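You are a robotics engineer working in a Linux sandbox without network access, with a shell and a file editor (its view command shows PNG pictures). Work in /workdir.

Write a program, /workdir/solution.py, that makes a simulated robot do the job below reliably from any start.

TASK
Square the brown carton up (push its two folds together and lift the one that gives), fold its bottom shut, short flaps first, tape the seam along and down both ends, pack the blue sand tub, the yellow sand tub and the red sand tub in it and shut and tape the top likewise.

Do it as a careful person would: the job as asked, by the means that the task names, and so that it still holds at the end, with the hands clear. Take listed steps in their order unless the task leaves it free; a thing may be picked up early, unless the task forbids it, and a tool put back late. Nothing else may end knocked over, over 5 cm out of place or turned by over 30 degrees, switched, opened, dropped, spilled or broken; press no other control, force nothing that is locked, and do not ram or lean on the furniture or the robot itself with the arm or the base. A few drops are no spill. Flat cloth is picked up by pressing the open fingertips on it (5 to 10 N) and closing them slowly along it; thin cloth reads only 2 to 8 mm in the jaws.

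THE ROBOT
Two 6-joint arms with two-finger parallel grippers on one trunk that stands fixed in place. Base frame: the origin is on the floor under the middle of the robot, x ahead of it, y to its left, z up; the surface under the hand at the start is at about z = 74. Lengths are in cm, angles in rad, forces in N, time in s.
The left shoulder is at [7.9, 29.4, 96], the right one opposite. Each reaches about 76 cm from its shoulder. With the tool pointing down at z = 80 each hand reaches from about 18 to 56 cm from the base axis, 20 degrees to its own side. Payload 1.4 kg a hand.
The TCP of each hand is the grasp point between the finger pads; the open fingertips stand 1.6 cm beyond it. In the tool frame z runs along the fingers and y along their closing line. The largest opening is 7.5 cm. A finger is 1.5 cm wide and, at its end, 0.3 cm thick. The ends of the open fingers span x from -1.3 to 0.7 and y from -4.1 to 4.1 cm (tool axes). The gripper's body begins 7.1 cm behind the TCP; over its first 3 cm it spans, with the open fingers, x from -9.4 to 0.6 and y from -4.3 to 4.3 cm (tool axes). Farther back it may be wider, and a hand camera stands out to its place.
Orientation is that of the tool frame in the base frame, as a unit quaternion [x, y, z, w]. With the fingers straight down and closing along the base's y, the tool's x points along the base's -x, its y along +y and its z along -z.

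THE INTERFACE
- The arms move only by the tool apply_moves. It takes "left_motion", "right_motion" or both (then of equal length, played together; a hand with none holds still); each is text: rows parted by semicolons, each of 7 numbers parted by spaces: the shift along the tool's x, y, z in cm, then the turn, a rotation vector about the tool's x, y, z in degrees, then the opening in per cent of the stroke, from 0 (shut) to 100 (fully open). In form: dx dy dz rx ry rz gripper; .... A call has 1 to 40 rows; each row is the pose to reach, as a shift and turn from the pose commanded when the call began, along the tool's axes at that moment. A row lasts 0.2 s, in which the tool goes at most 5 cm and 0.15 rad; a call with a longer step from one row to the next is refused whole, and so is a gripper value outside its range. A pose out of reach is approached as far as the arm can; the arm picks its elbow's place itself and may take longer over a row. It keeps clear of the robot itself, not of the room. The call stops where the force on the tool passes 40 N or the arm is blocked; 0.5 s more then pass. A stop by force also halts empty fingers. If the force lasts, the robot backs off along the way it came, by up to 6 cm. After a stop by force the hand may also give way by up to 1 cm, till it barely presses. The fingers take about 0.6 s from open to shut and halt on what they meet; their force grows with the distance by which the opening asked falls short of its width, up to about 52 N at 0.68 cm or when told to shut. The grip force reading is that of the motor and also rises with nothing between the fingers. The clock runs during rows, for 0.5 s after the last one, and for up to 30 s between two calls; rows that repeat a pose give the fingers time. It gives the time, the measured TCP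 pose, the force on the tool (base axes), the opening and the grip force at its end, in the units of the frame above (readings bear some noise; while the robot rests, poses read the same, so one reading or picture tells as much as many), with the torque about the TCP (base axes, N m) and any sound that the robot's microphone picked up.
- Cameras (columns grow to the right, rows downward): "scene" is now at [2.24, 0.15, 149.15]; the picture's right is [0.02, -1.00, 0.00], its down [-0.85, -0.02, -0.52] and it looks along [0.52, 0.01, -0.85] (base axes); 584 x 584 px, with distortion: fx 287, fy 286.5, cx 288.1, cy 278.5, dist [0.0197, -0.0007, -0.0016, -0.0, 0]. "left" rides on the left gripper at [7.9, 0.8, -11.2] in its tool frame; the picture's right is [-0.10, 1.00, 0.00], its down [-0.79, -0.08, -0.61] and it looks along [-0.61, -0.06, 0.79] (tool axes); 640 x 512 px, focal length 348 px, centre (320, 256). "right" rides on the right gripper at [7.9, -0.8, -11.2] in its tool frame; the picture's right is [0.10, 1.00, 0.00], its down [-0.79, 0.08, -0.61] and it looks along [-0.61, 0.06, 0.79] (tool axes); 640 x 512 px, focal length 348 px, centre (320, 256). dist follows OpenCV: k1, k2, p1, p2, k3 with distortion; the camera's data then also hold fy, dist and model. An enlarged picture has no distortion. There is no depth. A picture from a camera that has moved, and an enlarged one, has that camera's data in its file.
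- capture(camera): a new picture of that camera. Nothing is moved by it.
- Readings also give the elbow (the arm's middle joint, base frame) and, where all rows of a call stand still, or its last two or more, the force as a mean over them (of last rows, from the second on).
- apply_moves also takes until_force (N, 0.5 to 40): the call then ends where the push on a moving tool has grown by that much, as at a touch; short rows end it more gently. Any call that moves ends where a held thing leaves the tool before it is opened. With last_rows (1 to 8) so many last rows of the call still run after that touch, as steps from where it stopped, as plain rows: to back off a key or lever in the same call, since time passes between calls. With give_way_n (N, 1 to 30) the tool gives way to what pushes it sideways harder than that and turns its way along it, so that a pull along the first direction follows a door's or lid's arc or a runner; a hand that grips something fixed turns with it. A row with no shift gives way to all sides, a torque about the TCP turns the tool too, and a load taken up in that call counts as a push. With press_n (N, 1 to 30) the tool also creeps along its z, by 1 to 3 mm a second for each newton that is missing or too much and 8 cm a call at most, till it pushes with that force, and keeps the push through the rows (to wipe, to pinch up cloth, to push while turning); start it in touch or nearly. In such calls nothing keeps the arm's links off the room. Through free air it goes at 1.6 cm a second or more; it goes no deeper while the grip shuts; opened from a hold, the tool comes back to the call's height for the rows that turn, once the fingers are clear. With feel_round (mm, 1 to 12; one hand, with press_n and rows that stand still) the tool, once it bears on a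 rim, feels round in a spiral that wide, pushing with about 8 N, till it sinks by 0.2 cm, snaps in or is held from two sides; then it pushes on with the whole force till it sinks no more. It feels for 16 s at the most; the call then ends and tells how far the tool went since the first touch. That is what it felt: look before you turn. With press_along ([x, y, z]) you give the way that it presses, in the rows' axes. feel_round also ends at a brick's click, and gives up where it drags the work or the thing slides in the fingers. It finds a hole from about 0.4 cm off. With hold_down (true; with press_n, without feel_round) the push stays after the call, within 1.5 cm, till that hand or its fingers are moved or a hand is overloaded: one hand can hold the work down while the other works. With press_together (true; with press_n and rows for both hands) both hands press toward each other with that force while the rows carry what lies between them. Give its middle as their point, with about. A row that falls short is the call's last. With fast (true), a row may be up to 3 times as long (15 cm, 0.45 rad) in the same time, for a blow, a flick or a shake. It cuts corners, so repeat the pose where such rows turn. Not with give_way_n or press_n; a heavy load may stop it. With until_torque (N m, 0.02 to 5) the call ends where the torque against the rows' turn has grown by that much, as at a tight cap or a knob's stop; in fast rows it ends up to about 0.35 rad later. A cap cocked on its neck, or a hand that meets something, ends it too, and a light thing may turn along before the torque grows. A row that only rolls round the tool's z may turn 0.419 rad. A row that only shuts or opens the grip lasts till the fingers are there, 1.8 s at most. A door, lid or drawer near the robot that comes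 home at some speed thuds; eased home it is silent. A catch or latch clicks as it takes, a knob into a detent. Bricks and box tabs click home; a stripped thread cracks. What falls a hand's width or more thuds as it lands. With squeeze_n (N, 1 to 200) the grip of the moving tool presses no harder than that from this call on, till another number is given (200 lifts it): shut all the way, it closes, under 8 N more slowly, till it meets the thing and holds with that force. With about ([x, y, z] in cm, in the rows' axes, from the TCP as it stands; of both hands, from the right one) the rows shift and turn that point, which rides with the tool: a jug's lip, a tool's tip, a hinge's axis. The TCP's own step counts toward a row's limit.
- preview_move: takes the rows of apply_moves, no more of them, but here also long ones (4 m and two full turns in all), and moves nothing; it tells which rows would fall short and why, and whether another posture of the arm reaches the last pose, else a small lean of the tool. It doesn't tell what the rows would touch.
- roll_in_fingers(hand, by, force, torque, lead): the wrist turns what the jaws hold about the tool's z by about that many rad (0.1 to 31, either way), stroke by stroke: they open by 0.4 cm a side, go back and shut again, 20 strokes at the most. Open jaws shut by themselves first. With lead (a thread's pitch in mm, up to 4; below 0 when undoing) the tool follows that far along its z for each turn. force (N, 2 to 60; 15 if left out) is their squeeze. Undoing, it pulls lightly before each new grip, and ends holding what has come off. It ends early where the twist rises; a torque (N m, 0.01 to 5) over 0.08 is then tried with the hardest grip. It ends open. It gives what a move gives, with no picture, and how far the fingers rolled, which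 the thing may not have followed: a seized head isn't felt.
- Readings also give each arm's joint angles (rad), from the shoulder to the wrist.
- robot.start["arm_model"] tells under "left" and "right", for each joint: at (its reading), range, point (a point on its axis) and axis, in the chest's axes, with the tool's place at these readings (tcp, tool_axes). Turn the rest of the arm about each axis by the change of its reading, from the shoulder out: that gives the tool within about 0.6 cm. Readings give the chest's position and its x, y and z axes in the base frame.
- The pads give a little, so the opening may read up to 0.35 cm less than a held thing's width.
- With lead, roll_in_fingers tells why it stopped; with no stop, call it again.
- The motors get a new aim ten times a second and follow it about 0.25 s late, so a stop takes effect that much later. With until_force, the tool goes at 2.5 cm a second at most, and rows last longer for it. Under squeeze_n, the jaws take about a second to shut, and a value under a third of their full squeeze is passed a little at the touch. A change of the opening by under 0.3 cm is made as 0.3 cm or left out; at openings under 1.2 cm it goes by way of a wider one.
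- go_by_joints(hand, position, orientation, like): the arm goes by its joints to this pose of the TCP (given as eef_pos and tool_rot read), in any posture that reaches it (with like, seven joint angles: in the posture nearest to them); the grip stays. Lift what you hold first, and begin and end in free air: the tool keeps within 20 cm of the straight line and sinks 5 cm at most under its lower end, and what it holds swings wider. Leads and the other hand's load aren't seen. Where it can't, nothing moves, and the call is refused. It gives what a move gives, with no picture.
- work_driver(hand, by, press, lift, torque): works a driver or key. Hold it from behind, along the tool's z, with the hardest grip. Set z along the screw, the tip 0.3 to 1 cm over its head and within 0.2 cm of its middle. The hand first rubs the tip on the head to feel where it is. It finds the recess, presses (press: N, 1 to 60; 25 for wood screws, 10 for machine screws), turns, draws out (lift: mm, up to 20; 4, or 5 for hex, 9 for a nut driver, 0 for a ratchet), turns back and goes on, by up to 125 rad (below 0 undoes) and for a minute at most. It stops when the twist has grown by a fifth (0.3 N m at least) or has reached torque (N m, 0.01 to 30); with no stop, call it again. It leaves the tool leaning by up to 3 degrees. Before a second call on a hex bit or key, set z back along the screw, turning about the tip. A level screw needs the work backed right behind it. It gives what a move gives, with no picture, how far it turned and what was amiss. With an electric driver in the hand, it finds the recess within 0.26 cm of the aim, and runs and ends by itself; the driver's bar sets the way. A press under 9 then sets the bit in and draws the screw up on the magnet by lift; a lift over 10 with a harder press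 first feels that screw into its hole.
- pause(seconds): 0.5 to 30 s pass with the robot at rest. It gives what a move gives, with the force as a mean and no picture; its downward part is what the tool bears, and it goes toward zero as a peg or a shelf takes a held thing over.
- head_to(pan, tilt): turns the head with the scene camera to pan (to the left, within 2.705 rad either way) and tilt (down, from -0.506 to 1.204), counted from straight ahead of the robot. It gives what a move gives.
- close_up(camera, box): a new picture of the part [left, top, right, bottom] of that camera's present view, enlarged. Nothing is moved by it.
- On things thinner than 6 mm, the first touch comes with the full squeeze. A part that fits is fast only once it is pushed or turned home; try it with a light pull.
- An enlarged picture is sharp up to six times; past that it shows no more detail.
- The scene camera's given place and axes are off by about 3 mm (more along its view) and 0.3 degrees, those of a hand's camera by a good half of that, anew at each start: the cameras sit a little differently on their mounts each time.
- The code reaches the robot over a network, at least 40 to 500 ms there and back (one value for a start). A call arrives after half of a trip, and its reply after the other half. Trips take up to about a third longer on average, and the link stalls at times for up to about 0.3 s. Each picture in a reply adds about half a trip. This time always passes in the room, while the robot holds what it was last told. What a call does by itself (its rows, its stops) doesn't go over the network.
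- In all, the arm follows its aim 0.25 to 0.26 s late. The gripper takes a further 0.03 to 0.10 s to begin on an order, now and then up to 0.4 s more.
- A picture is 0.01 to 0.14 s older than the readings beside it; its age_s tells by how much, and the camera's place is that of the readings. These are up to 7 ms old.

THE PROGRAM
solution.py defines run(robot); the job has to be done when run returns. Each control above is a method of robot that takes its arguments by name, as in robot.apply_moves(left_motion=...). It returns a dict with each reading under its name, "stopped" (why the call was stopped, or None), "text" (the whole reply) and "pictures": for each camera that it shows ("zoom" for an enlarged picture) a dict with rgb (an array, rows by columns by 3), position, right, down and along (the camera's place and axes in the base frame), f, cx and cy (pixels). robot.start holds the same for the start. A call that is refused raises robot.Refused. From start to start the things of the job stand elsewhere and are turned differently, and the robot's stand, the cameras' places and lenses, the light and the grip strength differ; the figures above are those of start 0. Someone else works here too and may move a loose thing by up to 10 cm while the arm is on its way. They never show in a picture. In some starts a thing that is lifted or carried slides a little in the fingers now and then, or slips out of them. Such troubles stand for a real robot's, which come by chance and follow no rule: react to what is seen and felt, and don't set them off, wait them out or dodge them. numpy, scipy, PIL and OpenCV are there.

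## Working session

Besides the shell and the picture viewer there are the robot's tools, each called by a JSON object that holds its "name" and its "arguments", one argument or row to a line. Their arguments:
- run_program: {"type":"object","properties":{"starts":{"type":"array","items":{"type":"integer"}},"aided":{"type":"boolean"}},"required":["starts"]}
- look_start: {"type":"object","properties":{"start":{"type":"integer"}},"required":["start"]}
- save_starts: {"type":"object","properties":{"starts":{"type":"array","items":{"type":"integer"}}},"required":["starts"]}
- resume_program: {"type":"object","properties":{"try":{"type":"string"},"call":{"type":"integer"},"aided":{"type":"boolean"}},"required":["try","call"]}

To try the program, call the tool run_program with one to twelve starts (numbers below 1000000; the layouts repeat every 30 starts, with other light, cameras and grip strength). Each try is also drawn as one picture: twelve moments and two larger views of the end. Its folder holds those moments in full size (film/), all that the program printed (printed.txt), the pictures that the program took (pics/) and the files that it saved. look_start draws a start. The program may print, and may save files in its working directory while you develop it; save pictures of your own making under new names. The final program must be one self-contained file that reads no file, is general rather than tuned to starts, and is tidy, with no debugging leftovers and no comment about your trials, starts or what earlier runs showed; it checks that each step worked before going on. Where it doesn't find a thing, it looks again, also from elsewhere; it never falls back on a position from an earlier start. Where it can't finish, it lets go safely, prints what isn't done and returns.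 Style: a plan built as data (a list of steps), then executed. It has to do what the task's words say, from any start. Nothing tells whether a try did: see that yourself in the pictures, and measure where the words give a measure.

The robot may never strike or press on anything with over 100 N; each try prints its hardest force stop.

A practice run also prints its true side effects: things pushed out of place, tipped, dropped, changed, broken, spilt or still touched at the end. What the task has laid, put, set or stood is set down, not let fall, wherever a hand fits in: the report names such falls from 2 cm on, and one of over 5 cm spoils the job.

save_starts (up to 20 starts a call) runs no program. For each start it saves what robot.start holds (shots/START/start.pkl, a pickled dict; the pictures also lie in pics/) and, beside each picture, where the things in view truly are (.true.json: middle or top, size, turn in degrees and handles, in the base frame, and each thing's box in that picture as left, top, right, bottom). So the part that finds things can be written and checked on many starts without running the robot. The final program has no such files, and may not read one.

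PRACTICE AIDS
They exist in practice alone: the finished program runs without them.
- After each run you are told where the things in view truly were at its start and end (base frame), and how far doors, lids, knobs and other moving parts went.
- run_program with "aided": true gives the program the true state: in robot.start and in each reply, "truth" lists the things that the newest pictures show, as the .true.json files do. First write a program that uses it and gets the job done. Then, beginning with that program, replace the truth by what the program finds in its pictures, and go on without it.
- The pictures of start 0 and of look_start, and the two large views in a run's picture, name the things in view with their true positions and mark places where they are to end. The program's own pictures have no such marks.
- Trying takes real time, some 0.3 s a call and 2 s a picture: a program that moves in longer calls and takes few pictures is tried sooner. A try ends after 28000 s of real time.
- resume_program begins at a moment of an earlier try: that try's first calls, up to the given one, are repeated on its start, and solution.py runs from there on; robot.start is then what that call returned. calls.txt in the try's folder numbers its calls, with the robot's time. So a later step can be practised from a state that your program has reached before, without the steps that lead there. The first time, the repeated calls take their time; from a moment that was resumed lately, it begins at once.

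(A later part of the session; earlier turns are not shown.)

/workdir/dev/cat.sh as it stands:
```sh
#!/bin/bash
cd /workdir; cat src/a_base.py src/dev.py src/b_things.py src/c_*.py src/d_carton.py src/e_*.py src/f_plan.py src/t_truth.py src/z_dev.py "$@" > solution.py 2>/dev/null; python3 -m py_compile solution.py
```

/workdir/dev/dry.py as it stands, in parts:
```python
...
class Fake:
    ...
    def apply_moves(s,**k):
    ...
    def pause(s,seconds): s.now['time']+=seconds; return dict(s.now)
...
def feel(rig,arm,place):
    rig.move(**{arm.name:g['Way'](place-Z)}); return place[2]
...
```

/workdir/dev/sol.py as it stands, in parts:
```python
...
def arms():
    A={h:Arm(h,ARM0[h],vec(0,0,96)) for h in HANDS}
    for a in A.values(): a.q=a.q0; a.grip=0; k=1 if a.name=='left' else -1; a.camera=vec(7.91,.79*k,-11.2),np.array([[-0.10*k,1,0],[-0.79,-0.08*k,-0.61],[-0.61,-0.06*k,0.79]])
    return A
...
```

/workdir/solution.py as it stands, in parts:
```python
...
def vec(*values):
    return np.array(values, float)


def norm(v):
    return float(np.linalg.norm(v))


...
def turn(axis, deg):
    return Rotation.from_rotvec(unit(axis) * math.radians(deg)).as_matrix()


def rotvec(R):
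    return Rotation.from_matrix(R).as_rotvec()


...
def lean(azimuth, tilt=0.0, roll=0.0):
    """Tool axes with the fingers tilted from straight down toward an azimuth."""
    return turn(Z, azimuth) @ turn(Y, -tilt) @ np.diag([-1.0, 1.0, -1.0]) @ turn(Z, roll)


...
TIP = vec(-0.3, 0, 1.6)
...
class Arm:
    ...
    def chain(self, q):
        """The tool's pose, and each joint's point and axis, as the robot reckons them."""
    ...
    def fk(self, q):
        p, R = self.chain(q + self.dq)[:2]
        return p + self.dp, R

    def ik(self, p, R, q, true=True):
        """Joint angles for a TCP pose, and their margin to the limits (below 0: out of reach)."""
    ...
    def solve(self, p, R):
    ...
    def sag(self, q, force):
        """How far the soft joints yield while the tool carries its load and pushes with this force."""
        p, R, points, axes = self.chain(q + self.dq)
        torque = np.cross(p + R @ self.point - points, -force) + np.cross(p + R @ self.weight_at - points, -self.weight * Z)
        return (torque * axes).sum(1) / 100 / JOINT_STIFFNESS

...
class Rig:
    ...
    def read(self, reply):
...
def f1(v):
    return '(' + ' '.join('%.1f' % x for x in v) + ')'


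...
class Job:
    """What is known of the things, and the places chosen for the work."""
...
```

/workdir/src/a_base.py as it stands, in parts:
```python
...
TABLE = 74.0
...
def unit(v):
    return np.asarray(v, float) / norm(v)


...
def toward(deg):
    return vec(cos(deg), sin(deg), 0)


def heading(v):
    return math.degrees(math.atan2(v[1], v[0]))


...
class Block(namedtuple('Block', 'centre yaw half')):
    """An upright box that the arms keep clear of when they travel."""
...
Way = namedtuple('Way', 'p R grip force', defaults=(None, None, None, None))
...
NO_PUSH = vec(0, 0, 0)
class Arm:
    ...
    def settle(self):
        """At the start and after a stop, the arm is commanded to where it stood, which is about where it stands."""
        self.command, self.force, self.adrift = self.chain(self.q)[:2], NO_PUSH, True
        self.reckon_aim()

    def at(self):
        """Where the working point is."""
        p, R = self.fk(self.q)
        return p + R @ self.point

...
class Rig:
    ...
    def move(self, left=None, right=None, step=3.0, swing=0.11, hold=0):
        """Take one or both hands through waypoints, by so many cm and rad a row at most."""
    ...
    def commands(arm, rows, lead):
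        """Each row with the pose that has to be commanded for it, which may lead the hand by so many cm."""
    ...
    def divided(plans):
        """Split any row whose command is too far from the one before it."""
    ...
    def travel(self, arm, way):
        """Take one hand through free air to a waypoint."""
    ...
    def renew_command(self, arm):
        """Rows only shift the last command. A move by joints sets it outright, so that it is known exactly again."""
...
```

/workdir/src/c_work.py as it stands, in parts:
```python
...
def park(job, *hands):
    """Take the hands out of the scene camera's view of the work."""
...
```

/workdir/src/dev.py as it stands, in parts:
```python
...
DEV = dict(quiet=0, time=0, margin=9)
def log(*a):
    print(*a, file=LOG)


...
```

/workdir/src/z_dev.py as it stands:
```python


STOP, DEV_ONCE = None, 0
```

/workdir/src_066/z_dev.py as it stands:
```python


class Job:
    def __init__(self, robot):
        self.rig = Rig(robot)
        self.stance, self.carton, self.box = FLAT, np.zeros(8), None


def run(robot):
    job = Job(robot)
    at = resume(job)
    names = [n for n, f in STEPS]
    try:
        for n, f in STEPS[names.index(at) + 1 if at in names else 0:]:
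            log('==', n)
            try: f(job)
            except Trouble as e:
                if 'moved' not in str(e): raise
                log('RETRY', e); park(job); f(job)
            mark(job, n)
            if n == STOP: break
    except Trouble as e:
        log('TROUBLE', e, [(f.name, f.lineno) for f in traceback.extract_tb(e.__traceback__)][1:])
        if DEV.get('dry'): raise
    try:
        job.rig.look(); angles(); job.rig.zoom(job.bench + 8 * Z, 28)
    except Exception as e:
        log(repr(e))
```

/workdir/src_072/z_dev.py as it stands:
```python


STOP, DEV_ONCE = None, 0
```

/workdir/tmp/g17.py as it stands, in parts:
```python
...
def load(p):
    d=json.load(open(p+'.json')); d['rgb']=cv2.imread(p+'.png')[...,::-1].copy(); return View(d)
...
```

```bash
cd /workdir && cat > tmp/b6.py <<'E'
import sys,json,numpy as np,cv2,glob,pickle
g={'__name__':'lib'}; exec(open('/workdir/runs/081_start14/solution.py').read(),g); globals().update({k:v for k,v in g.items() if k!='__name__'})
class R:
    start=pickle.load(open('/workdir/shots/5/start.pkl','rb'))
for d,tag in (('081_start17','B'),('081_start25','B'),('081_start20','B'),('081_start9','B'),('081_start14','p'),('081_start22','p'),('080_start8','p'),('080_start5','p'),('080_start27','p')):
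    job=Job(R); arm=job.rig.left
    st=pickle.loads(pickle.load(open('/workdir/runs/%s/state_2.pkl'%d,'rb'))[1])
    arm.dq,arm.dp=st['arms']['left']['dq'],st['arms']['left']['dp']
    out=[]
    for p,Rr in ((vec(45,-17,92),lean(-49,50)),(vec(53.5,-13.5,75),lean(-43,52,-80)),(vec(46,-22,75),turn(Y,-38)@lean(-90,25))):
        q=arm.solve(p-Rr@TIP,Rr)[0]
        a,b=arm.fk(q),arm.chain(q)
        out.append(f1(a[0]-b[0])+f1(np.degrees(rotvec(a[1]@b[1].T))))
    print(d,tag,f1(np.degrees(arm.dq)),*out)
E
./py tmp/b6.py
```

```text
081_start17 B (-0.5 1.1 0.2 -7.2 2.4 0.8) (-1.2 -1.1 1.6)(-3.6 -4.7 2.8) (-1.5 -0.3 1.7)(-2.6 -5.3 2.8) (-1.7 -1.0 1.4)(-4.3 -4.5 2.6)
081_start25 B (-1.3 0.6 0.6 -3.3 -0.8 0.3) (0.4 -0.1 0.6)(-2.1 -0.8 0.8) (0.1 0.5 0.8)(-1.9 -1.2 0.8) (0.3 0.1 0.3)(-2.3 -0.4 0.9)
081_start20 B (-0.7 -0.1 0.4 -3.3 -1.1 0.4) (-0.3 -0.3 0.5)(-2.9 -1.2 0.2) (-0.4 0.1 0.8)(-2.6 -1.7 0.1) (-0.3 -0.3 0.3)(-3.2 -0.7 0.3)
081_start9 B (-0.7 0.4 0.9 -4.4 0.1 -1.9) (-0.4 -0.8 0.5)(-1.3 -3.2 -0.5) (-0.8 -0.3 0.6)(-0.6 -3.5 -0.4) (-0.6 -0.9 0.4)(-1.4 -2.5 -0.6)
081_start14 p (-0.8 0.6 0.7 -1.5 -0.0 -4.5) (0.2 0.2 -0.3)(2.0 -2.8 -2.1) (-0.5 0.6 -0.5)(2.4 -2.7 -2.0) (0.2 0.2 -0.2)(2.3 -2.1 -2.4)
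081_start22 p (-0.7 0.3 1.1 -2.2 0.0 1.1) (-0.2 0.5 -0.0)(-1.1 0.2 1.5) (-0.4 0.9 0.1)(-1.1 0.0 1.4) (-0.2 0.7 -0.2)(-1.2 0.1 1.6)
080_start8 p (-0.6 0.3 0.5 1.4 0.9 -1.9) (0.3 1.0 -1.0)(3.1 -0.2 0.1) (-0.0 1.0 -1.2)(2.9 0.4 0.2) (0.4 1.2 -0.7)(3.4 -0.3 -0.1)
080_start5 p (0.1 0.6 0.8 2.4 3.3 -1.0) (0.8 1.5 -1.6)(4.7 0.2 1.9) (0.5 1.3 -2.0)(4.4 1.2 2.0) (0.7 1.8 -1.2)(5.0 -0.6 1.5)
080_start27 p (0.3 0.6 0.8 -1.6 2.2 2.8) (-0.4 0.1 -0.0)(-0.6 0.5 3.2) (-0.4 0.3 0.1)(-0.6 0.6 3.2) (-0.6 0.4 -0.0)(-0.8 -0.3 3.2)
```

```bash
cd /workdir && cat > tmp/x.py <<'E'

def run(robot):
    job = Job(robot); rig = job.rig
    rig.blocks['things'] = Block(vec(75, 0, TABLE), 0, vec(47, 120, 8))
    park(job); del rig.blocks['things']
    arm = rig.left
    DEV['quiet'] = 1
    data = []
    def raw(rows, **kw):
        plan = rig.divided({arm: rig.commands(arm, rows, 99)})[arm]
        p0, R0 = arm.command
        txt = ';'.join(' '.join('%.3f' % v for v in (*(R0.T @ (p - p0)), *np.degrees(rotvec(R0.T @ R)), 0)) for row, (p, R) in plan)
        r = rig.read(robot.apply_moves(left_motion=txt, **kw))
        row, arm.command = plan[-1]; arm.force = row.force; arm.aim = (row.p - row.R @ arm.point, row.R)
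        return r
    def again(place, R):
        for a in rig.arms.values(): a.settle()
        rig.move(left=Way(arm.at() + 3 * Z, R, 0, NO_PUSH)); rig.renew_command(arm)
        rig.move(left=[Way(place + 2 * Z, R), Way(place, R)], step=1)
    for x, y, tilt, roll in ((43, -10, 28, 0), (43, -10, 40, 0), (43, -10, 50, -80), (45, -22, 42, 0), (45, -22, 55, -80)):
        out = toward(heading(vec(x, y, 0) - arm.points[0]))
        R = lean(heading(out), tilt, roll)
        rig.travel(arm, Way(vec(x, y, 86), R, 0)); rig.move(left=Way(vec(x, y, 79)))
        place = vec(x, y, rig.feel(arm, vec(x, y, 78.5)))
        rig.move(left=Way(place, force=NO_PUSH))
        for ratio in (0, 0.35):
            seq = []
            for G in np.arange(3, 26, 0.6):
                r = raw([Way(place, R, 0, G * (ratio * out - Z))])
                seq.append(dict(G=G, cmd=arm.command, q=arm.q, F=r['left_ft_force'], T=r['left_wrist_torque'], stop=r['stopped']))
                if r['stopped']: break
            data.append(((x, y, tilt, roll, ratio), seq))
            log(x, y, tilt, roll, ratio, G, r['stopped'])
            if r['stopped']: again(place, R)
            else: rig.move(left=Way(place, force=NO_PUSH))
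        if (x, tilt) == (45, 42):
            for kw in (dict(press_n=12, hold_down=True), dict(press_n=12)):
                rig.move(left=Way(place, force=-4 * Z))
                d = unit(arm.command[0] - arm.chain(arm.q)[0])
                r = rig.read(robot.apply_moves(left_motion=';'.join(['0 0 0 0 0 0 0'] * 25), press_along=(d @ arm.command[1]).tolist(), **kw))
                log('  still', kw, r['left_ft_force'], r['stopped'])
                r = rig.read(robot.pause(seconds=4)); log('  ', r['left_ft_force'])
                if not r['stopped']: rig.move(left=Way(place + 9 * Z, force=NO_PUSH))
                again(place, R)
        rig.move(left=Way(place + 10 * Z))
    pickle.dump(data, open('stairs.pkl', 'wb'))
E
dev/cat.sh tmp/x.py
```

```text
(no output)
```

{"name": "run_program", "arguments": {
  "starts": [17,5],
  "aided": true
}}

```text
start 17: the program ran to its end; ended at 436 s after 276 calls; force stops 0; side effects: none; picture: runs/087_start17/film.png
truly, at the start (base frame, cm): blue sand tub middle [49.8, 7.0, 76.5], turned -88.0 degrees; brown carton inside top [49.9, -22.3, 81.8], turned -105.0 degrees; yellow sand tub middle [55.7, -0.9, 76.5], turned -51.0 degrees; red sand tub middle [58.8, 8.5, 76.5], turned -81.0 degrees; brown carton left bottom flap middle [47.0, -17.9, 74.8], turned to 0.0 degrees (shut 90.0, open 0.0); brown carton front bottom flap middle [45.7, -21.2, 74.2], turned to 0.0 degrees (shut 90.0, open 0.0); brown carton back bottom flap middle [41.7, -35.6, 75.1], turned to 0.0 degrees (shut 90.0, open 0.0); brown carton left wall middle [55.2, -20.1, 74.8], turned to 2.0 degrees (shut 90.0, open 0.0); brown carton back wall middle [50.3, -38.0, 75.1], turned to 178.0 degrees (shut 90.0, open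 0.0); folded yellow t-shirt middle [56.8, 30.8, 77.1], turned -89.0 degrees; folded yellow t-shirt middle [57.9, 30.1, 75.0], turned -91.0 degrees; order tray middle [55.2, 4.0, 74.6], turned -69.0 degrees; brown carton left top flap middle [63.3, -22.3, 74.8], turned to 0.0 degrees (shut 90.0, open 0.0); brown carton front top flap middle [62.8, -25.8, 74.2], turned to 0.0 degrees (shut 90.0, open 0.0)
truly, at the end (base frame, cm): blue sand tub middle [49.8, 7.0, 76.5], turned -88.0 degrees; brown carton inside top [52.4, -23.9, 81.9], turned -107.0 degrees; yellow sand tub middle [55.7, -0.9, 76.5], turned -51.0 degrees; red sand tub middle [58.8, 8.5, 76.5], turned -81.0 degrees; brown carton front bottom flap middle [48.1, -22.6, 74.2], turned to -0.0 degrees (shut 90.0, open 0.0); brown carton left bottom flap middle [49.5, -19.3, 74.8], turned to 0.4 degrees (shut 90.0, open 0.0); brown carton left wall middle [57.7, -21.9, 74.8], turned to 2.0 degrees (shut 90.0, open 0.0); brown carton back bottom flap middle [43.7, -36.9, 75.1], turned to 0.0 degrees (shut 90.0, open 0.0); brown carton right bottom flap middle [43.0, -40.4, 74.4], turned to -0.0 degrees (shut 90.0, open 0.0); brown carton back wall middle [52.2, -39.5, 75.1], turned to 178.0 degrees (shut 90.0, open 0.0); brown carton left top flap middle [65.8, -24.4, 74.8], turned to 0.0 degrees (shut 90.0, open 0.0); brown carton front top flap middle [65.1, -27.8, 74.2], turned to 0.0 degrees (shut 90.0, open 0.0); brown carton back top flap middle [60.6, -42.2, 75.1], turned to 0.0 degrees (shut 90.0, open 0.0); order tray middle [55.2, 4.0, 74.6], turned -69.0 degrees; red tape gun middle [70.8, -53.2, 76.9], turned 5.0 degrees
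truly, parts that move: brown carton left bottom flap turns from 90 (shut) to 0 (open) degrees: 0 at the start, 0 to 0.4 on the way, 0.4 at the end; brown carton front bottom flap turns from 90 (shut) to 0 (open) degrees: 0 at the start, 0 to 0 on the way, -0 at the end; brown carton back bottom flap turns from 90 (shut) to 0 (open) degrees: 0 at the start, 0 to 0 on the way, 0 at the end; brown carton left wall turns from 90 (shut) to 0 (open) degrees: 2 at the start, 2 to 2 on the way, 2 at the end; brown carton back wall turns from 90 (shut) to 0 (open) degrees: 178 at the start, 178 to 178 on the way, 178 at the end; brown carton left top flap turns from 90 (shut) to 0 (open) degrees: 0 at the start, 0 to 0 on the way, 0 at the end; brown carton front top flap turns from 90 (shut) to 0 (open) degrees: 0 at the start, 0 to 0 on the way, 0 at the end; brown carton back top flap turns from 90 (shut) to 0 (open) degrees: 0 at the start, 0 to 0 on the way, 0 at the end

start 5: the program ran to its end; ended at 382 s after 332 calls; force stops 0; side effects: none; picture: runs/087_start5/film.png
truly, at the start (base frame, cm): brown carton middle [42.8, -6.4, 74.2], turned -90.0 degrees; blue sand tub middle [47.8, 23.9, 76.5], turned -122.0 degrees; brown carton inside top [38.3, -6.4, 81.8], turned -90.0 degrees; yellow sand tub middle [48.4, 14.1, 76.5], turned -85.0 degrees; red sand tub middle [56.2, 20.2, 76.5], turned -116.0 degrees; brown carton left bottom flap middle [34.3, -2.9, 74.8], turned to 0.0 degrees (shut 90.0, open 0.0); brown carton front bottom flap middle [33.9, -6.4, 74.2], turned to 0.0 degrees (shut 90.0, open 0.0); brown carton back bottom flap middle [34.0, -21.4, 75.1], turned to 0.0 degrees (shut 90.0, open 0.0); brown carton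 left wall middle [42.8, -2.9, 74.8], turned to 2.0 degrees (shut 90.0, open 0.0); brown carton back wall middle [42.9, -21.4, 75.1], turned to 178.0 degrees (shut 90.0, open 0.0); brown carton left top flap middle [51.3, -2.8, 74.8], turned to 0.0 degrees (shut 90.0, open 0.0); brown carton front top flap middle [51.7, -6.3, 74.2], turned to 0.0 degrees (shut 90.0, open 0.0); order tray middle [50.6, 18.4, 74.6], turned -104.0 degrees; brown carton back top flap middle [51.7, -21.3, 75.1], turned to 0.0 degrees (shut 90.0, open 0.0); folded yellow t-shirt middle [46.8, 45.8, 77.1], turned -89.0 degrees; folded yellow t-shirt middle [47.9, 45.1, 75.0], turned -91.0 degrees
truly, at the end (base frame, cm): brown carton middle [44.5, -8.3, 74.2], turned -90.0 degrees; blue sand tub middle [47.8, 23.9, 76.5], turned -122.0 degrees; brown carton inside top [40.0, -8.3, 81.8], turned -90.0 degrees; yellow sand tub middle [48.4, 14.1, 76.5], turned -85.0 degrees; red sand tub middle [56.2, 20.2, 76.5], turned -116.0 degrees; brown carton back wall middle [44.4, -23.3, 75.1], turned to 178.0 degrees (shut 90.0, open 0.0); brown carton right wall middle [44.4, -26.8, 74.4], turned to 2.0 degrees (shut 90.0, open 0.0); brown carton back top flap middle [53.3, -23.3, 75.1], turned to 0.0 degrees (shut 90.0, open 0.0); brown carton back bottom flap middle [35.6, -23.2, 75.1], turned to 0.0 degrees (shut 90.0, open 0.0); brown carton right top flap middle [52.9, -26.8, 74.4], turned to 0.0 degrees (shut 90.0, open 0.0); brown carton right bottom flap middle [35.9, -26.7, 74.4], turned to 0.0 degrees (shut 90.0, open 0.0); brown carton front top flap middle [53.4, -8.3, 74.2], turned to 0.0 degrees (shut 90.0, open 0.0); brown carton front bottom flap middle [35.6, -8.2, 74.2], turned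 to 0.0 degrees (shut 90.0, open 0.0); brown carton left wall middle [44.5, -4.8, 74.8], turned to 2.0 degrees (shut 90.0, open 0.0); brown carton left top flap middle [53.0, -4.8, 74.8], turned to 0.0 degrees (shut 90.0, open 0.0); brown carton left bottom flap middle [36.0, -4.7, 74.8], turned to 0.0 degrees (shut 90.0, open 0.0)
truly, parts that move: brown carton left bottom flap turns from 90 (shut) to 0 (open) degrees: 0 at the start, 0 to 0 on the way, 0 at the end; brown carton front bottom flap turns from 90 (shut) to 0 (open) degrees: 0 at the start, 0 to 0.1 on the way, 0 at the end; brown carton back bottom flap turns from 90 (shut) to 0 (open) degrees: 0 at the start, 0 to 0 on the way, 0 at the end; brown carton left wall turns from 90 (shut) to 0 (open) degrees: 2 at the start, 2 to 2 on the way, 2 at the end; brown carton back wall turns from 90 (shut) to 0 (open) degrees: 178 at the start, 178 to 178 on the way, 178 at the end; brown carton left top flap turns from 90 (shut) to 0 (open) degrees: 0 at the start, 0 to 0 on the way, 0 at the end; brown carton front top flap turns from 90 (shut) to 0 (open) degrees: 0 at the start, 0 to 0 on the way, 0 at the end; brown carton back top flap turns from 90 (shut) to 0 (open) degrees: 0 at the start, 0 to 0 on the way, 0 at the end
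```

```bash
cd /workdir && grep -A1 still runs/087_start*/log.txt | cut -c1-200; cat > tmp/b7.py <<'E'
import sys,json,numpy as np,cv2,glob,pickle
g={'__name__':'lib'}; exec(open('/workdir/runs/081_start14/solution.py').read(),g); globals().update({k:v for k,v in g.items() if k!='__name__'})
for s,d in ((17,'081_start17'),(5,'080_start5')):
    class R:
        start=pickle.load(open('/workdir/shots/%d/start.pkl'%s,'rb'))
    job=Job(R); arm=job.rig.left
    st=pickle.loads(pickle.load(open('/workdir/runs/%s/state_2.pkl'%d,'rb'))[1])
    arm.dq,arm.dp=st['arms']['left']['dq'],st['arms']['left']['dp']
    print(s, f1(np.degrees(arm.dq)))
    for key,seq in pickle.load(open('/workdir/runs/087_start%d/stairs.pkl'%s,'rb')):
        e=seq[-2] if seq[-1]['stop'] else seq[-1]
        p,Rr=arm.chain(e['q'])[:2]; pt,Rt=arm.fk(e['q']); c=e['cmd']
        qc=arm.ik(*c,e['q'],true=False)[0]
        print(key,'B' if seq[-1]['stop'] else '-','G%.1f'%e['G'],'lag %.1f true %.1f'%(norm(c[0]-p),norm(c[0]-pt)),'ang %.2f true %.2f'%(norm(rotvec(Rr.T@c[1])),norm(rotvec(Rt.T@c[1]))),np.round(qc-e['q'],2)[1:5],'F',e['F'],'T%.1f'%norm(e['T']))
E
./py tmp/b7.py
```

```text
runs/087_start17/log.txt:  still {'press_n': 12, 'hold_down': True} [-5.5, 7.9, 17.2] None
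runs/087_start17/log.txt-   [-7.7, 11.0, 18.5]
--
runs/087_start17/log.txt:  still {'press_n': 12} [-4.5, 5.6, 14.9] None
runs/087_start17/log.txt-   [-4.1, 5.6, 14.3]
--
runs/087_start5/log.txt:  still {'press_n': 12, 'hold_down': True} [0.0, 3.0, 0.5] stopped in row 25 (left hand): the arm was blocked (hand on something outside); the commanded pose is now the measure
runs/087_start5/log.txt-   [-1.3, 1.2, 0.4]
--
runs/087_start5/log.txt:  still {'press_n': 12} [-0.8, 1.6, -1.1] stopped in row 25 (left hand): the arm was blocked (hand on something outside); the commanded pose is now the measured one
runs/087_start5/log.txt-   [0.4, 1.9, 1.0]
17 (-0.5 1.1 0.2 -7.2 2.4 0.8)
(43, -10, 28, 0, 0) B G19.8 lag 12.4 true 13.1 ang 0.34 true 0.45 [ 0.13  0.07  0.14 -0.01] F [-1.3, 0.7, 20.3] T0.5
(43, -10, 28, 0, 0.35) - G25.8 lag 9.8 true 10.7 ang 0.19 true 0.30 [ 0.15  0.04  0.   -0.01] F [-5.3, 6.4, 25.8] T0.3
(43, -10, 40, 0, 0) B G12.0 lag 9.4 true 10.4 ang 0.27 true 0.38 [ 0.08  0.04  0.15 -0.01] F [-1.8, 1.9, 12.4] T0.3
(43, -10, 40, 0, 0.35) - G25.8 lag 12.8 true 13.9 ang 0.33 true 0.44 [ 0.14  0.05  0.13 -0.02] F [-8.2, 9.0, 27.2] T0.6
(43, -10, 50, -80, 0) B G7.8 lag 7.4 true 8.8 ang 0.22 true 0.32 [0.05 0.02 0.15 0.02] F [-2.5, 3.8, 9.1] T0.3
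(43, -10, 50, -80, 0.35) B G13.8 lag 9.4 true 10.8 ang 0.28 true 0.38 [0.07 0.02 0.19 0.06] F [-4.2, 4.9, 12.6] T0.3
(45, -22, 42, 0, 0) B G8.4 lag 8.0 true 9.4 ang 0.20 true 0.31 [ 0.07  0.04  0.09 -0.  ] F [-5.9, 6.6, 9.3] T0.2
(45, -22, 42, 0, 0.35) B G13.8 lag 9.6 true 11.0 ang 0.22 true 0.32 [ 0.1   0.04  0.08 -0.01] F [-4.5, 6.7, 14.2] T0.4
(45, -22, 55, -80, 0) B G4.8 lag 5.7 true 7.5 ang 0.15 true 0.26 [0.04 0.02 0.09 0.01] F [0.4, -0.8, 5.5] T0.0
(45, -22, 55, -80, 0.35) B G6.0 lag 5.5 true 7.4 ang 0.14 true 0.25 [0.04 0.02 0.08 0.02] F [-6.8, 8.5, 10.4] T0.2
5 (0.1 0.6 0.8 2.4 3.3 -1.0)
(43, -10, 28, 0, 0) B G23.4 lag 14.1 true 12.7 ang 0.41 true 0.35 [ 0.14  0.09  0.18 -0.  ] F [1.6, -4.0, 20.7] T0.2
(43, -10, 28, 0, 0.35) - G25.8 lag 9.8 true 8.5 ang 0.20 true 0.15 [ 0.14  0.05  0.01 -0.  ] F [-5.3, 3.3, 22.5] T0.2
(43, -10, 40, 0, 0) B G16.2 lag 12.3 true 10.8 ang 0.37 true 0.31 [ 0.11  0.05  0.21 -0.  ] F [1.9, -2.5, 14.8] T0.0
(43, -10, 40, 0, 0.35) - G25.8 lag 12.9 true 11.3 ang 0.34 true 0.28 [0.14 0.07 0.14 0.  ] F [-3.0, 1.8, 23.8] T0.2
(43, -10, 50, -80, 0) B G11.4 lag 10.6 true 8.9 ang 0.32 true 0.25 [0.07 0.05 0.2  0.04] F [0.2, -0.4, 11.5] T0.0
(43, -10, 50, -80, 0.35) B G16.8 lag 11.5 true 9.7 ang 0.34 true 0.27 [0.09 0.04 0.2  0.08] F [-1.1, -0.4, 13.6] T0.1
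(45, -22, 42, 0, 0) B G12.0 lag 11.2 true 9.6 ang 0.31 true 0.25 [0.09 0.05 0.17 0.  ] F [1.1, -0.6, 10.7] T0.1
(45, -22, 42, 0, 0.35) B G21.0 lag 14.4 true 12.7 ang 0.35 true 0.29 [ 0.13  0.08  0.13 -0.  ] F [-4.4, 2.5, 17.8] T0.2
(45, -22, 55, -80, 0) B G9.6 lag 10.9 true 9.1 ang 0.30 true 0.24 [0.07 0.04 0.19 0.03] F [-1.3, 3.3, 11.0] T0.1
(45, -22, 55, -80, 0.35) B G12.0 lag 11.0 true 9.1 ang 0.30 true 0.23 [0.08 0.04 0.17 0.05] F [-3.0, 4.5, 11.0] T0.1
```

```bash
cd /workdir && cat > tmp/b7.py <<'E'
import sys,json,numpy as np,cv2,glob,pickle
g={'__name__':'lib'}; exec(open('/workdir/runs/081_start14/solution.py').read(),g); globals().update({k:v for k,v in g.items() if k!='__name__'})
arms={}
for s,d in ((17,'081_start17'),(5,'080_start5')):
    class R:
        start=pickle.load(open('/workdir/shots/%d/start.pkl'%s,'rb'))
    job=Job(R); arm=job.rig.left
    st=pickle.loads(pickle.load(open('/workdir/runs/%s/state_2.pkl'%d,'rb'))[1])
    arm.dq,arm.dp=st['arms']['left']['dq'],st['arms']['left']['dp']
    for key,seq in pickle.load(open('/workdir/runs/087_start%d/stairs.pkl'%s,'rb')):
        out=toward(heading(vec(*key[:2],0)-arm.points[0]))
        tips=[arm.fk(e['q'])[0]+arm.fk(e['q'])[1]@TIP for e in seq if not e['stop']]
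        print(s,key,' '.join('%.1f'%((t-tips[0])@out) for t in tips[::3]))
def most(arm,p,Rr,dirn,point=TIP):
    q,m=arm.solve(p-Rr@point,Rr); arm.point=point
    if m<0: return 0
    for G in np.arange(20,2,-.25):
        F=G*dirn
        if norm(arm.chain(q-arm.sag(q,F))[0]-arm.fk(q)[0])<4.9+.34*norm(F): return G
    return 0
for d in ('081_start17','081_start20','081_start9','081_start14','080_start5'):
    st=pickle.loads(pickle.load(open('/workdir/runs/%s/state_2.pkl'%d,'rb'))[1])
    arm.dq,arm.dp=st['arms']['left']['dq'],st['arms']['left']['dp']
    print(d)
    for p in (vec(48.5,-17.3,92),vec(44.8,-22,92),vec(44.8,-22,85),vec(45,-11,92)):
        print('  hold',p,*['t%d'%t+str([float(most(arm,p,lean(-49,t),r*toward(-49)-Z)) for r in (0,.2,.3,.4)]) for t in (40,47,53)])
    Rl=turn(Y,-38)@lean(-90,25)
    for p in (vec(46,-22,74.5),vec(38,-20,74.5)):
        print('  pin',p,[float(most(arm,p,Rl,vec(a,-b,-1),vec(.7,0,1.6))) for a,b in ((.1,0),(.1,.2),(.2,.2),(.3,0),(.2,.3))])
E
./py tmp/b7.py
```

```text
17 (43, -10, 28, 0, 0) 0.0 -0.0 -0.1 -0.1 -0.2 -0.2 -0.2 -0.3 -0.4 -0.4
17 (43, -10, 28, 0, 0.35) 0.0 0.0 -0.0 -0.0 -0.1 -0.1 -0.1 -0.1 -0.1 -0.1 -0.1 -0.2 -0.2
17 (43, -10, 40, 0, 0) 0.0 -0.0 -0.1 -0.1 -0.2 -0.3
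17 (43, -10, 40, 0, 0.35) 0.0 -0.0 -0.1 -0.1 -0.1 -0.1 -0.2 -0.2 -0.2 -0.2 -0.2 -0.2 -0.3
17 (43, -10, 50, -80, 0) 0.0 -0.0 -0.1
17 (43, -10, 50, -80, 0.35) 0.0 -0.0 -0.1 -0.1 -0.1 -0.1 -0.2
17 (45, -22, 42, 0, 0) 0.0 -0.0 -0.1 -0.1
17 (45, -22, 42, 0, 0.35) 0.0 -0.1 -0.1 -0.1 -0.1 -0.2 -0.2
17 (45, -22, 55, -80, 0) 0.0 -0.1
17 (45, -22, 55, -80, 0.35) 0.0 -0.0
5 (43, -10, 28, 0, 0) 0.0 -0.0 -0.1 -0.1 -0.2 -0.3 -0.3 -0.4 -0.4 -0.5 -0.5 -0.7
5 (43, -10, 28, 0, 0.35) 0.0 0.0 -0.0 -0.1 -0.1 -0.1 -0.1 -0.1 -0.1 -0.1 -0.1 -0.1 -0.1
5 (43, -10, 40, 0, 0) 0.0 -0.0 -0.1 -0.2 -0.2 -0.3 -0.4 -0.4
5 (43, -10, 40, 0, 0.35) 0.0 -0.0 -0.0 -0.0 -0.1 -0.1 -0.1 -0.1 -0.1 -0.1 -0.1 -0.1 -0.3
5 (43, -10, 50, -80, 0) 0.0 -0.0 -0.0 -0.1 -0.3
5 (43, -10, 50, -80, 0.35) 0.0 0.0 -0.0 -0.0 -0.1 -0.1 -0.2 -0.2
5 (45, -22, 42, 0, 0) 0.0 -0.1 -0.0 -0.1 -0.3 -0.3
5 (45, -22, 42, 0, 0.35) 0.0 -0.1 -0.1 -0.1 -0.1 -0.2 -0.2 -0.2 -0.3 -0.3 -0.4
5 (45, -22, 55, -80, 0) 0.0 -0.1 -0.1 -0.2
5 (45, -22, 55, -80, 0.35) 0.0 -0.0 -0.1 -0.1 -0.2 -0.3
081_start17
  hold [ 48.5 -17.3  92. ] t40[0.0, 0.0, 0.0, 0.0] t47[5.5, 6.5, 7.5, 8.75] t53[4.5, 5.25, 6.0, 6.75]
  hold [ 44.8 -22.   92. ] t40[0.0, 0.0, 0.0, 0.0] t47[5.0, 6.0, 7.0, 8.0] t53[4.0, 4.75, 5.5, 6.0]
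  hold [ 44.8 -22.   85. ] t40[0.0, 0.0, 0.0, 0.0] t47[4.75, 6.0, 7.0, 8.25] t53[4.0, 5.0, 5.5, 6.5]
  hold [ 45. -11.  92.] t40[8.25, 11.5, 14.25, 19.25] t47[6.25, 8.25, 9.75, 12.25] t53[5.0, 6.5, 7.5, 8.75]
  pin [ 46.  -22.   74.5] [5.25, 6.75, 7.25, 5.75, 8.5]
  pin [ 38.  -20.   74.5] [6.25, 9.0, 9.75, 7.0, 12.75]
081_start20
  hold [ 48.5 -17.3  92. ] t40[0.0, 0.0, 0.0, 0.0] t47[7.0, 8.5, 9.75, 11.5] t53[6.0, 7.25, 8.0, 9.25]
  hold [ 44.8 -22.   92. ] t40[0.0, 0.0, 0.0, 0.0] t47[6.75, 8.25, 9.25, 10.75] t53[5.75, 7.0, 7.75, 8.75]
  hold [ 44.8 -22.   85. ] t40[0.0, 0.0, 0.0, 0.0] t47[6.5, 8.0, 9.25, 11.0] t53[5.75, 6.75, 7.75, 9.0]
  hold [ 45. -11.  92.] t40[10.25, 14.25, 18.0, 20.0] t47[8.25, 10.75, 12.75, 16.0] t53[7.0, 8.75, 10.0, 12.0]
  pin [ 46.  -22.   74.5] [7.25, 9.0, 9.75, 8.25, 11.25]
  pin [ 38.  -20.   74.5] [9.25, 12.5, 14.0, 10.75, 17.5]
081_start9
  hold [ 48.5 -17.3  92. ] t40[0.0, 0.0, 0.0, 0.0] t47[6.75, 8.25, 9.5, 11.25] t53[5.75, 7.0, 7.75, 9.0]
  hold [ 44.8 -22.   92. ] t40[0.0, 0.0, 0.0, 0.0] t47[6.5, 8.0, 9.0, 10.5] t53[5.5, 6.75, 7.5, 8.5]
  hold [ 44.8 -22.   85. ] t40[7.5, 9.75, 11.5, 14.25] t47[6.0, 7.75, 9.0, 10.75] t53[5.5, 6.5, 7.5, 8.75]
  hold [ 45. -11.  92.] t40[9.75, 13.75, 17.75, 20.0] t47[7.75, 10.25, 12.25, 15.5] t53[6.75, 8.5, 9.75, 11.75]
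  pin [ 46.  -22.   74.5] [6.75, 8.25, 9.25, 7.5, 10.75]
  pin [ 38.  -20.   74.5] [8.25, 11.5, 13.0, 9.5, 16.5]
081_start14
  hold [ 48.5 -17.3  92. ] t40[0.0, 0.0, 0.0, 0.0] t47[8.0, 10.0, 11.5, 13.5] t53[7.0, 8.5, 9.5, 11.0]
  hold [ 44.8 -22.   92. ] t40[0.0, 0.0, 0.0, 0.0] t47[8.0, 9.75, 11.0, 12.75] t53[7.0, 8.25, 9.25, 10.5]
  hold [ 44.8 -22.   85. ] t40[9.0, 11.75, 14.0, 17.25] t47[7.5, 9.5, 11.0, 13.25] t53[6.75, 8.25, 9.5, 11.0]
  hold [ 45. -11.  92.] t40[11.5, 16.25, 20.0, 20.0] t47[9.25, 12.25, 14.75, 18.75] t53[8.0, 10.25, 12.0, 14.25]
  pin [ 46.  -22.   74.5] [8.0, 9.75, 11.0, 9.5, 12.5]
  pin [ 38.  -20.   74.5] [10.0, 13.5, 15.5, 12.0, 19.25]
080_start5
  hold [ 48.5 -17.3  92. ] t40[12.0, 15.5, 18.0, 20.0] t47[10.0, 12.25, 14.25, 16.75] t53[8.75, 10.75, 12.0, 13.75]
  hold [ 44.8 -22.   92. ] t40[0.0, 0.0, 0.0, 0.0] t47[9.75, 12.0, 13.75, 16.0] t53[8.5, 10.5, 11.75, 13.25]
  hold [ 44.8 -22.   85. ] t40[10.75, 14.25, 17.0, 20.0] t47[9.25, 11.75, 13.75, 16.5] t53[8.5, 10.25, 11.75, 13.75]
  hold [ 45. -11.  92.] t40[14.0, 19.75, 20.0, 20.0] t47[11.5, 15.25, 18.25, 20.0] t53[10.0, 12.75, 14.75, 18.0]
  pin [ 46.  -22.   74.5] [9.75, 11.75, 13.5, 12.0, 15.25]
  pin [ 38.  -20.   74.5] [12.5, 16.25, 19.25, 15.5, 20.0]
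```

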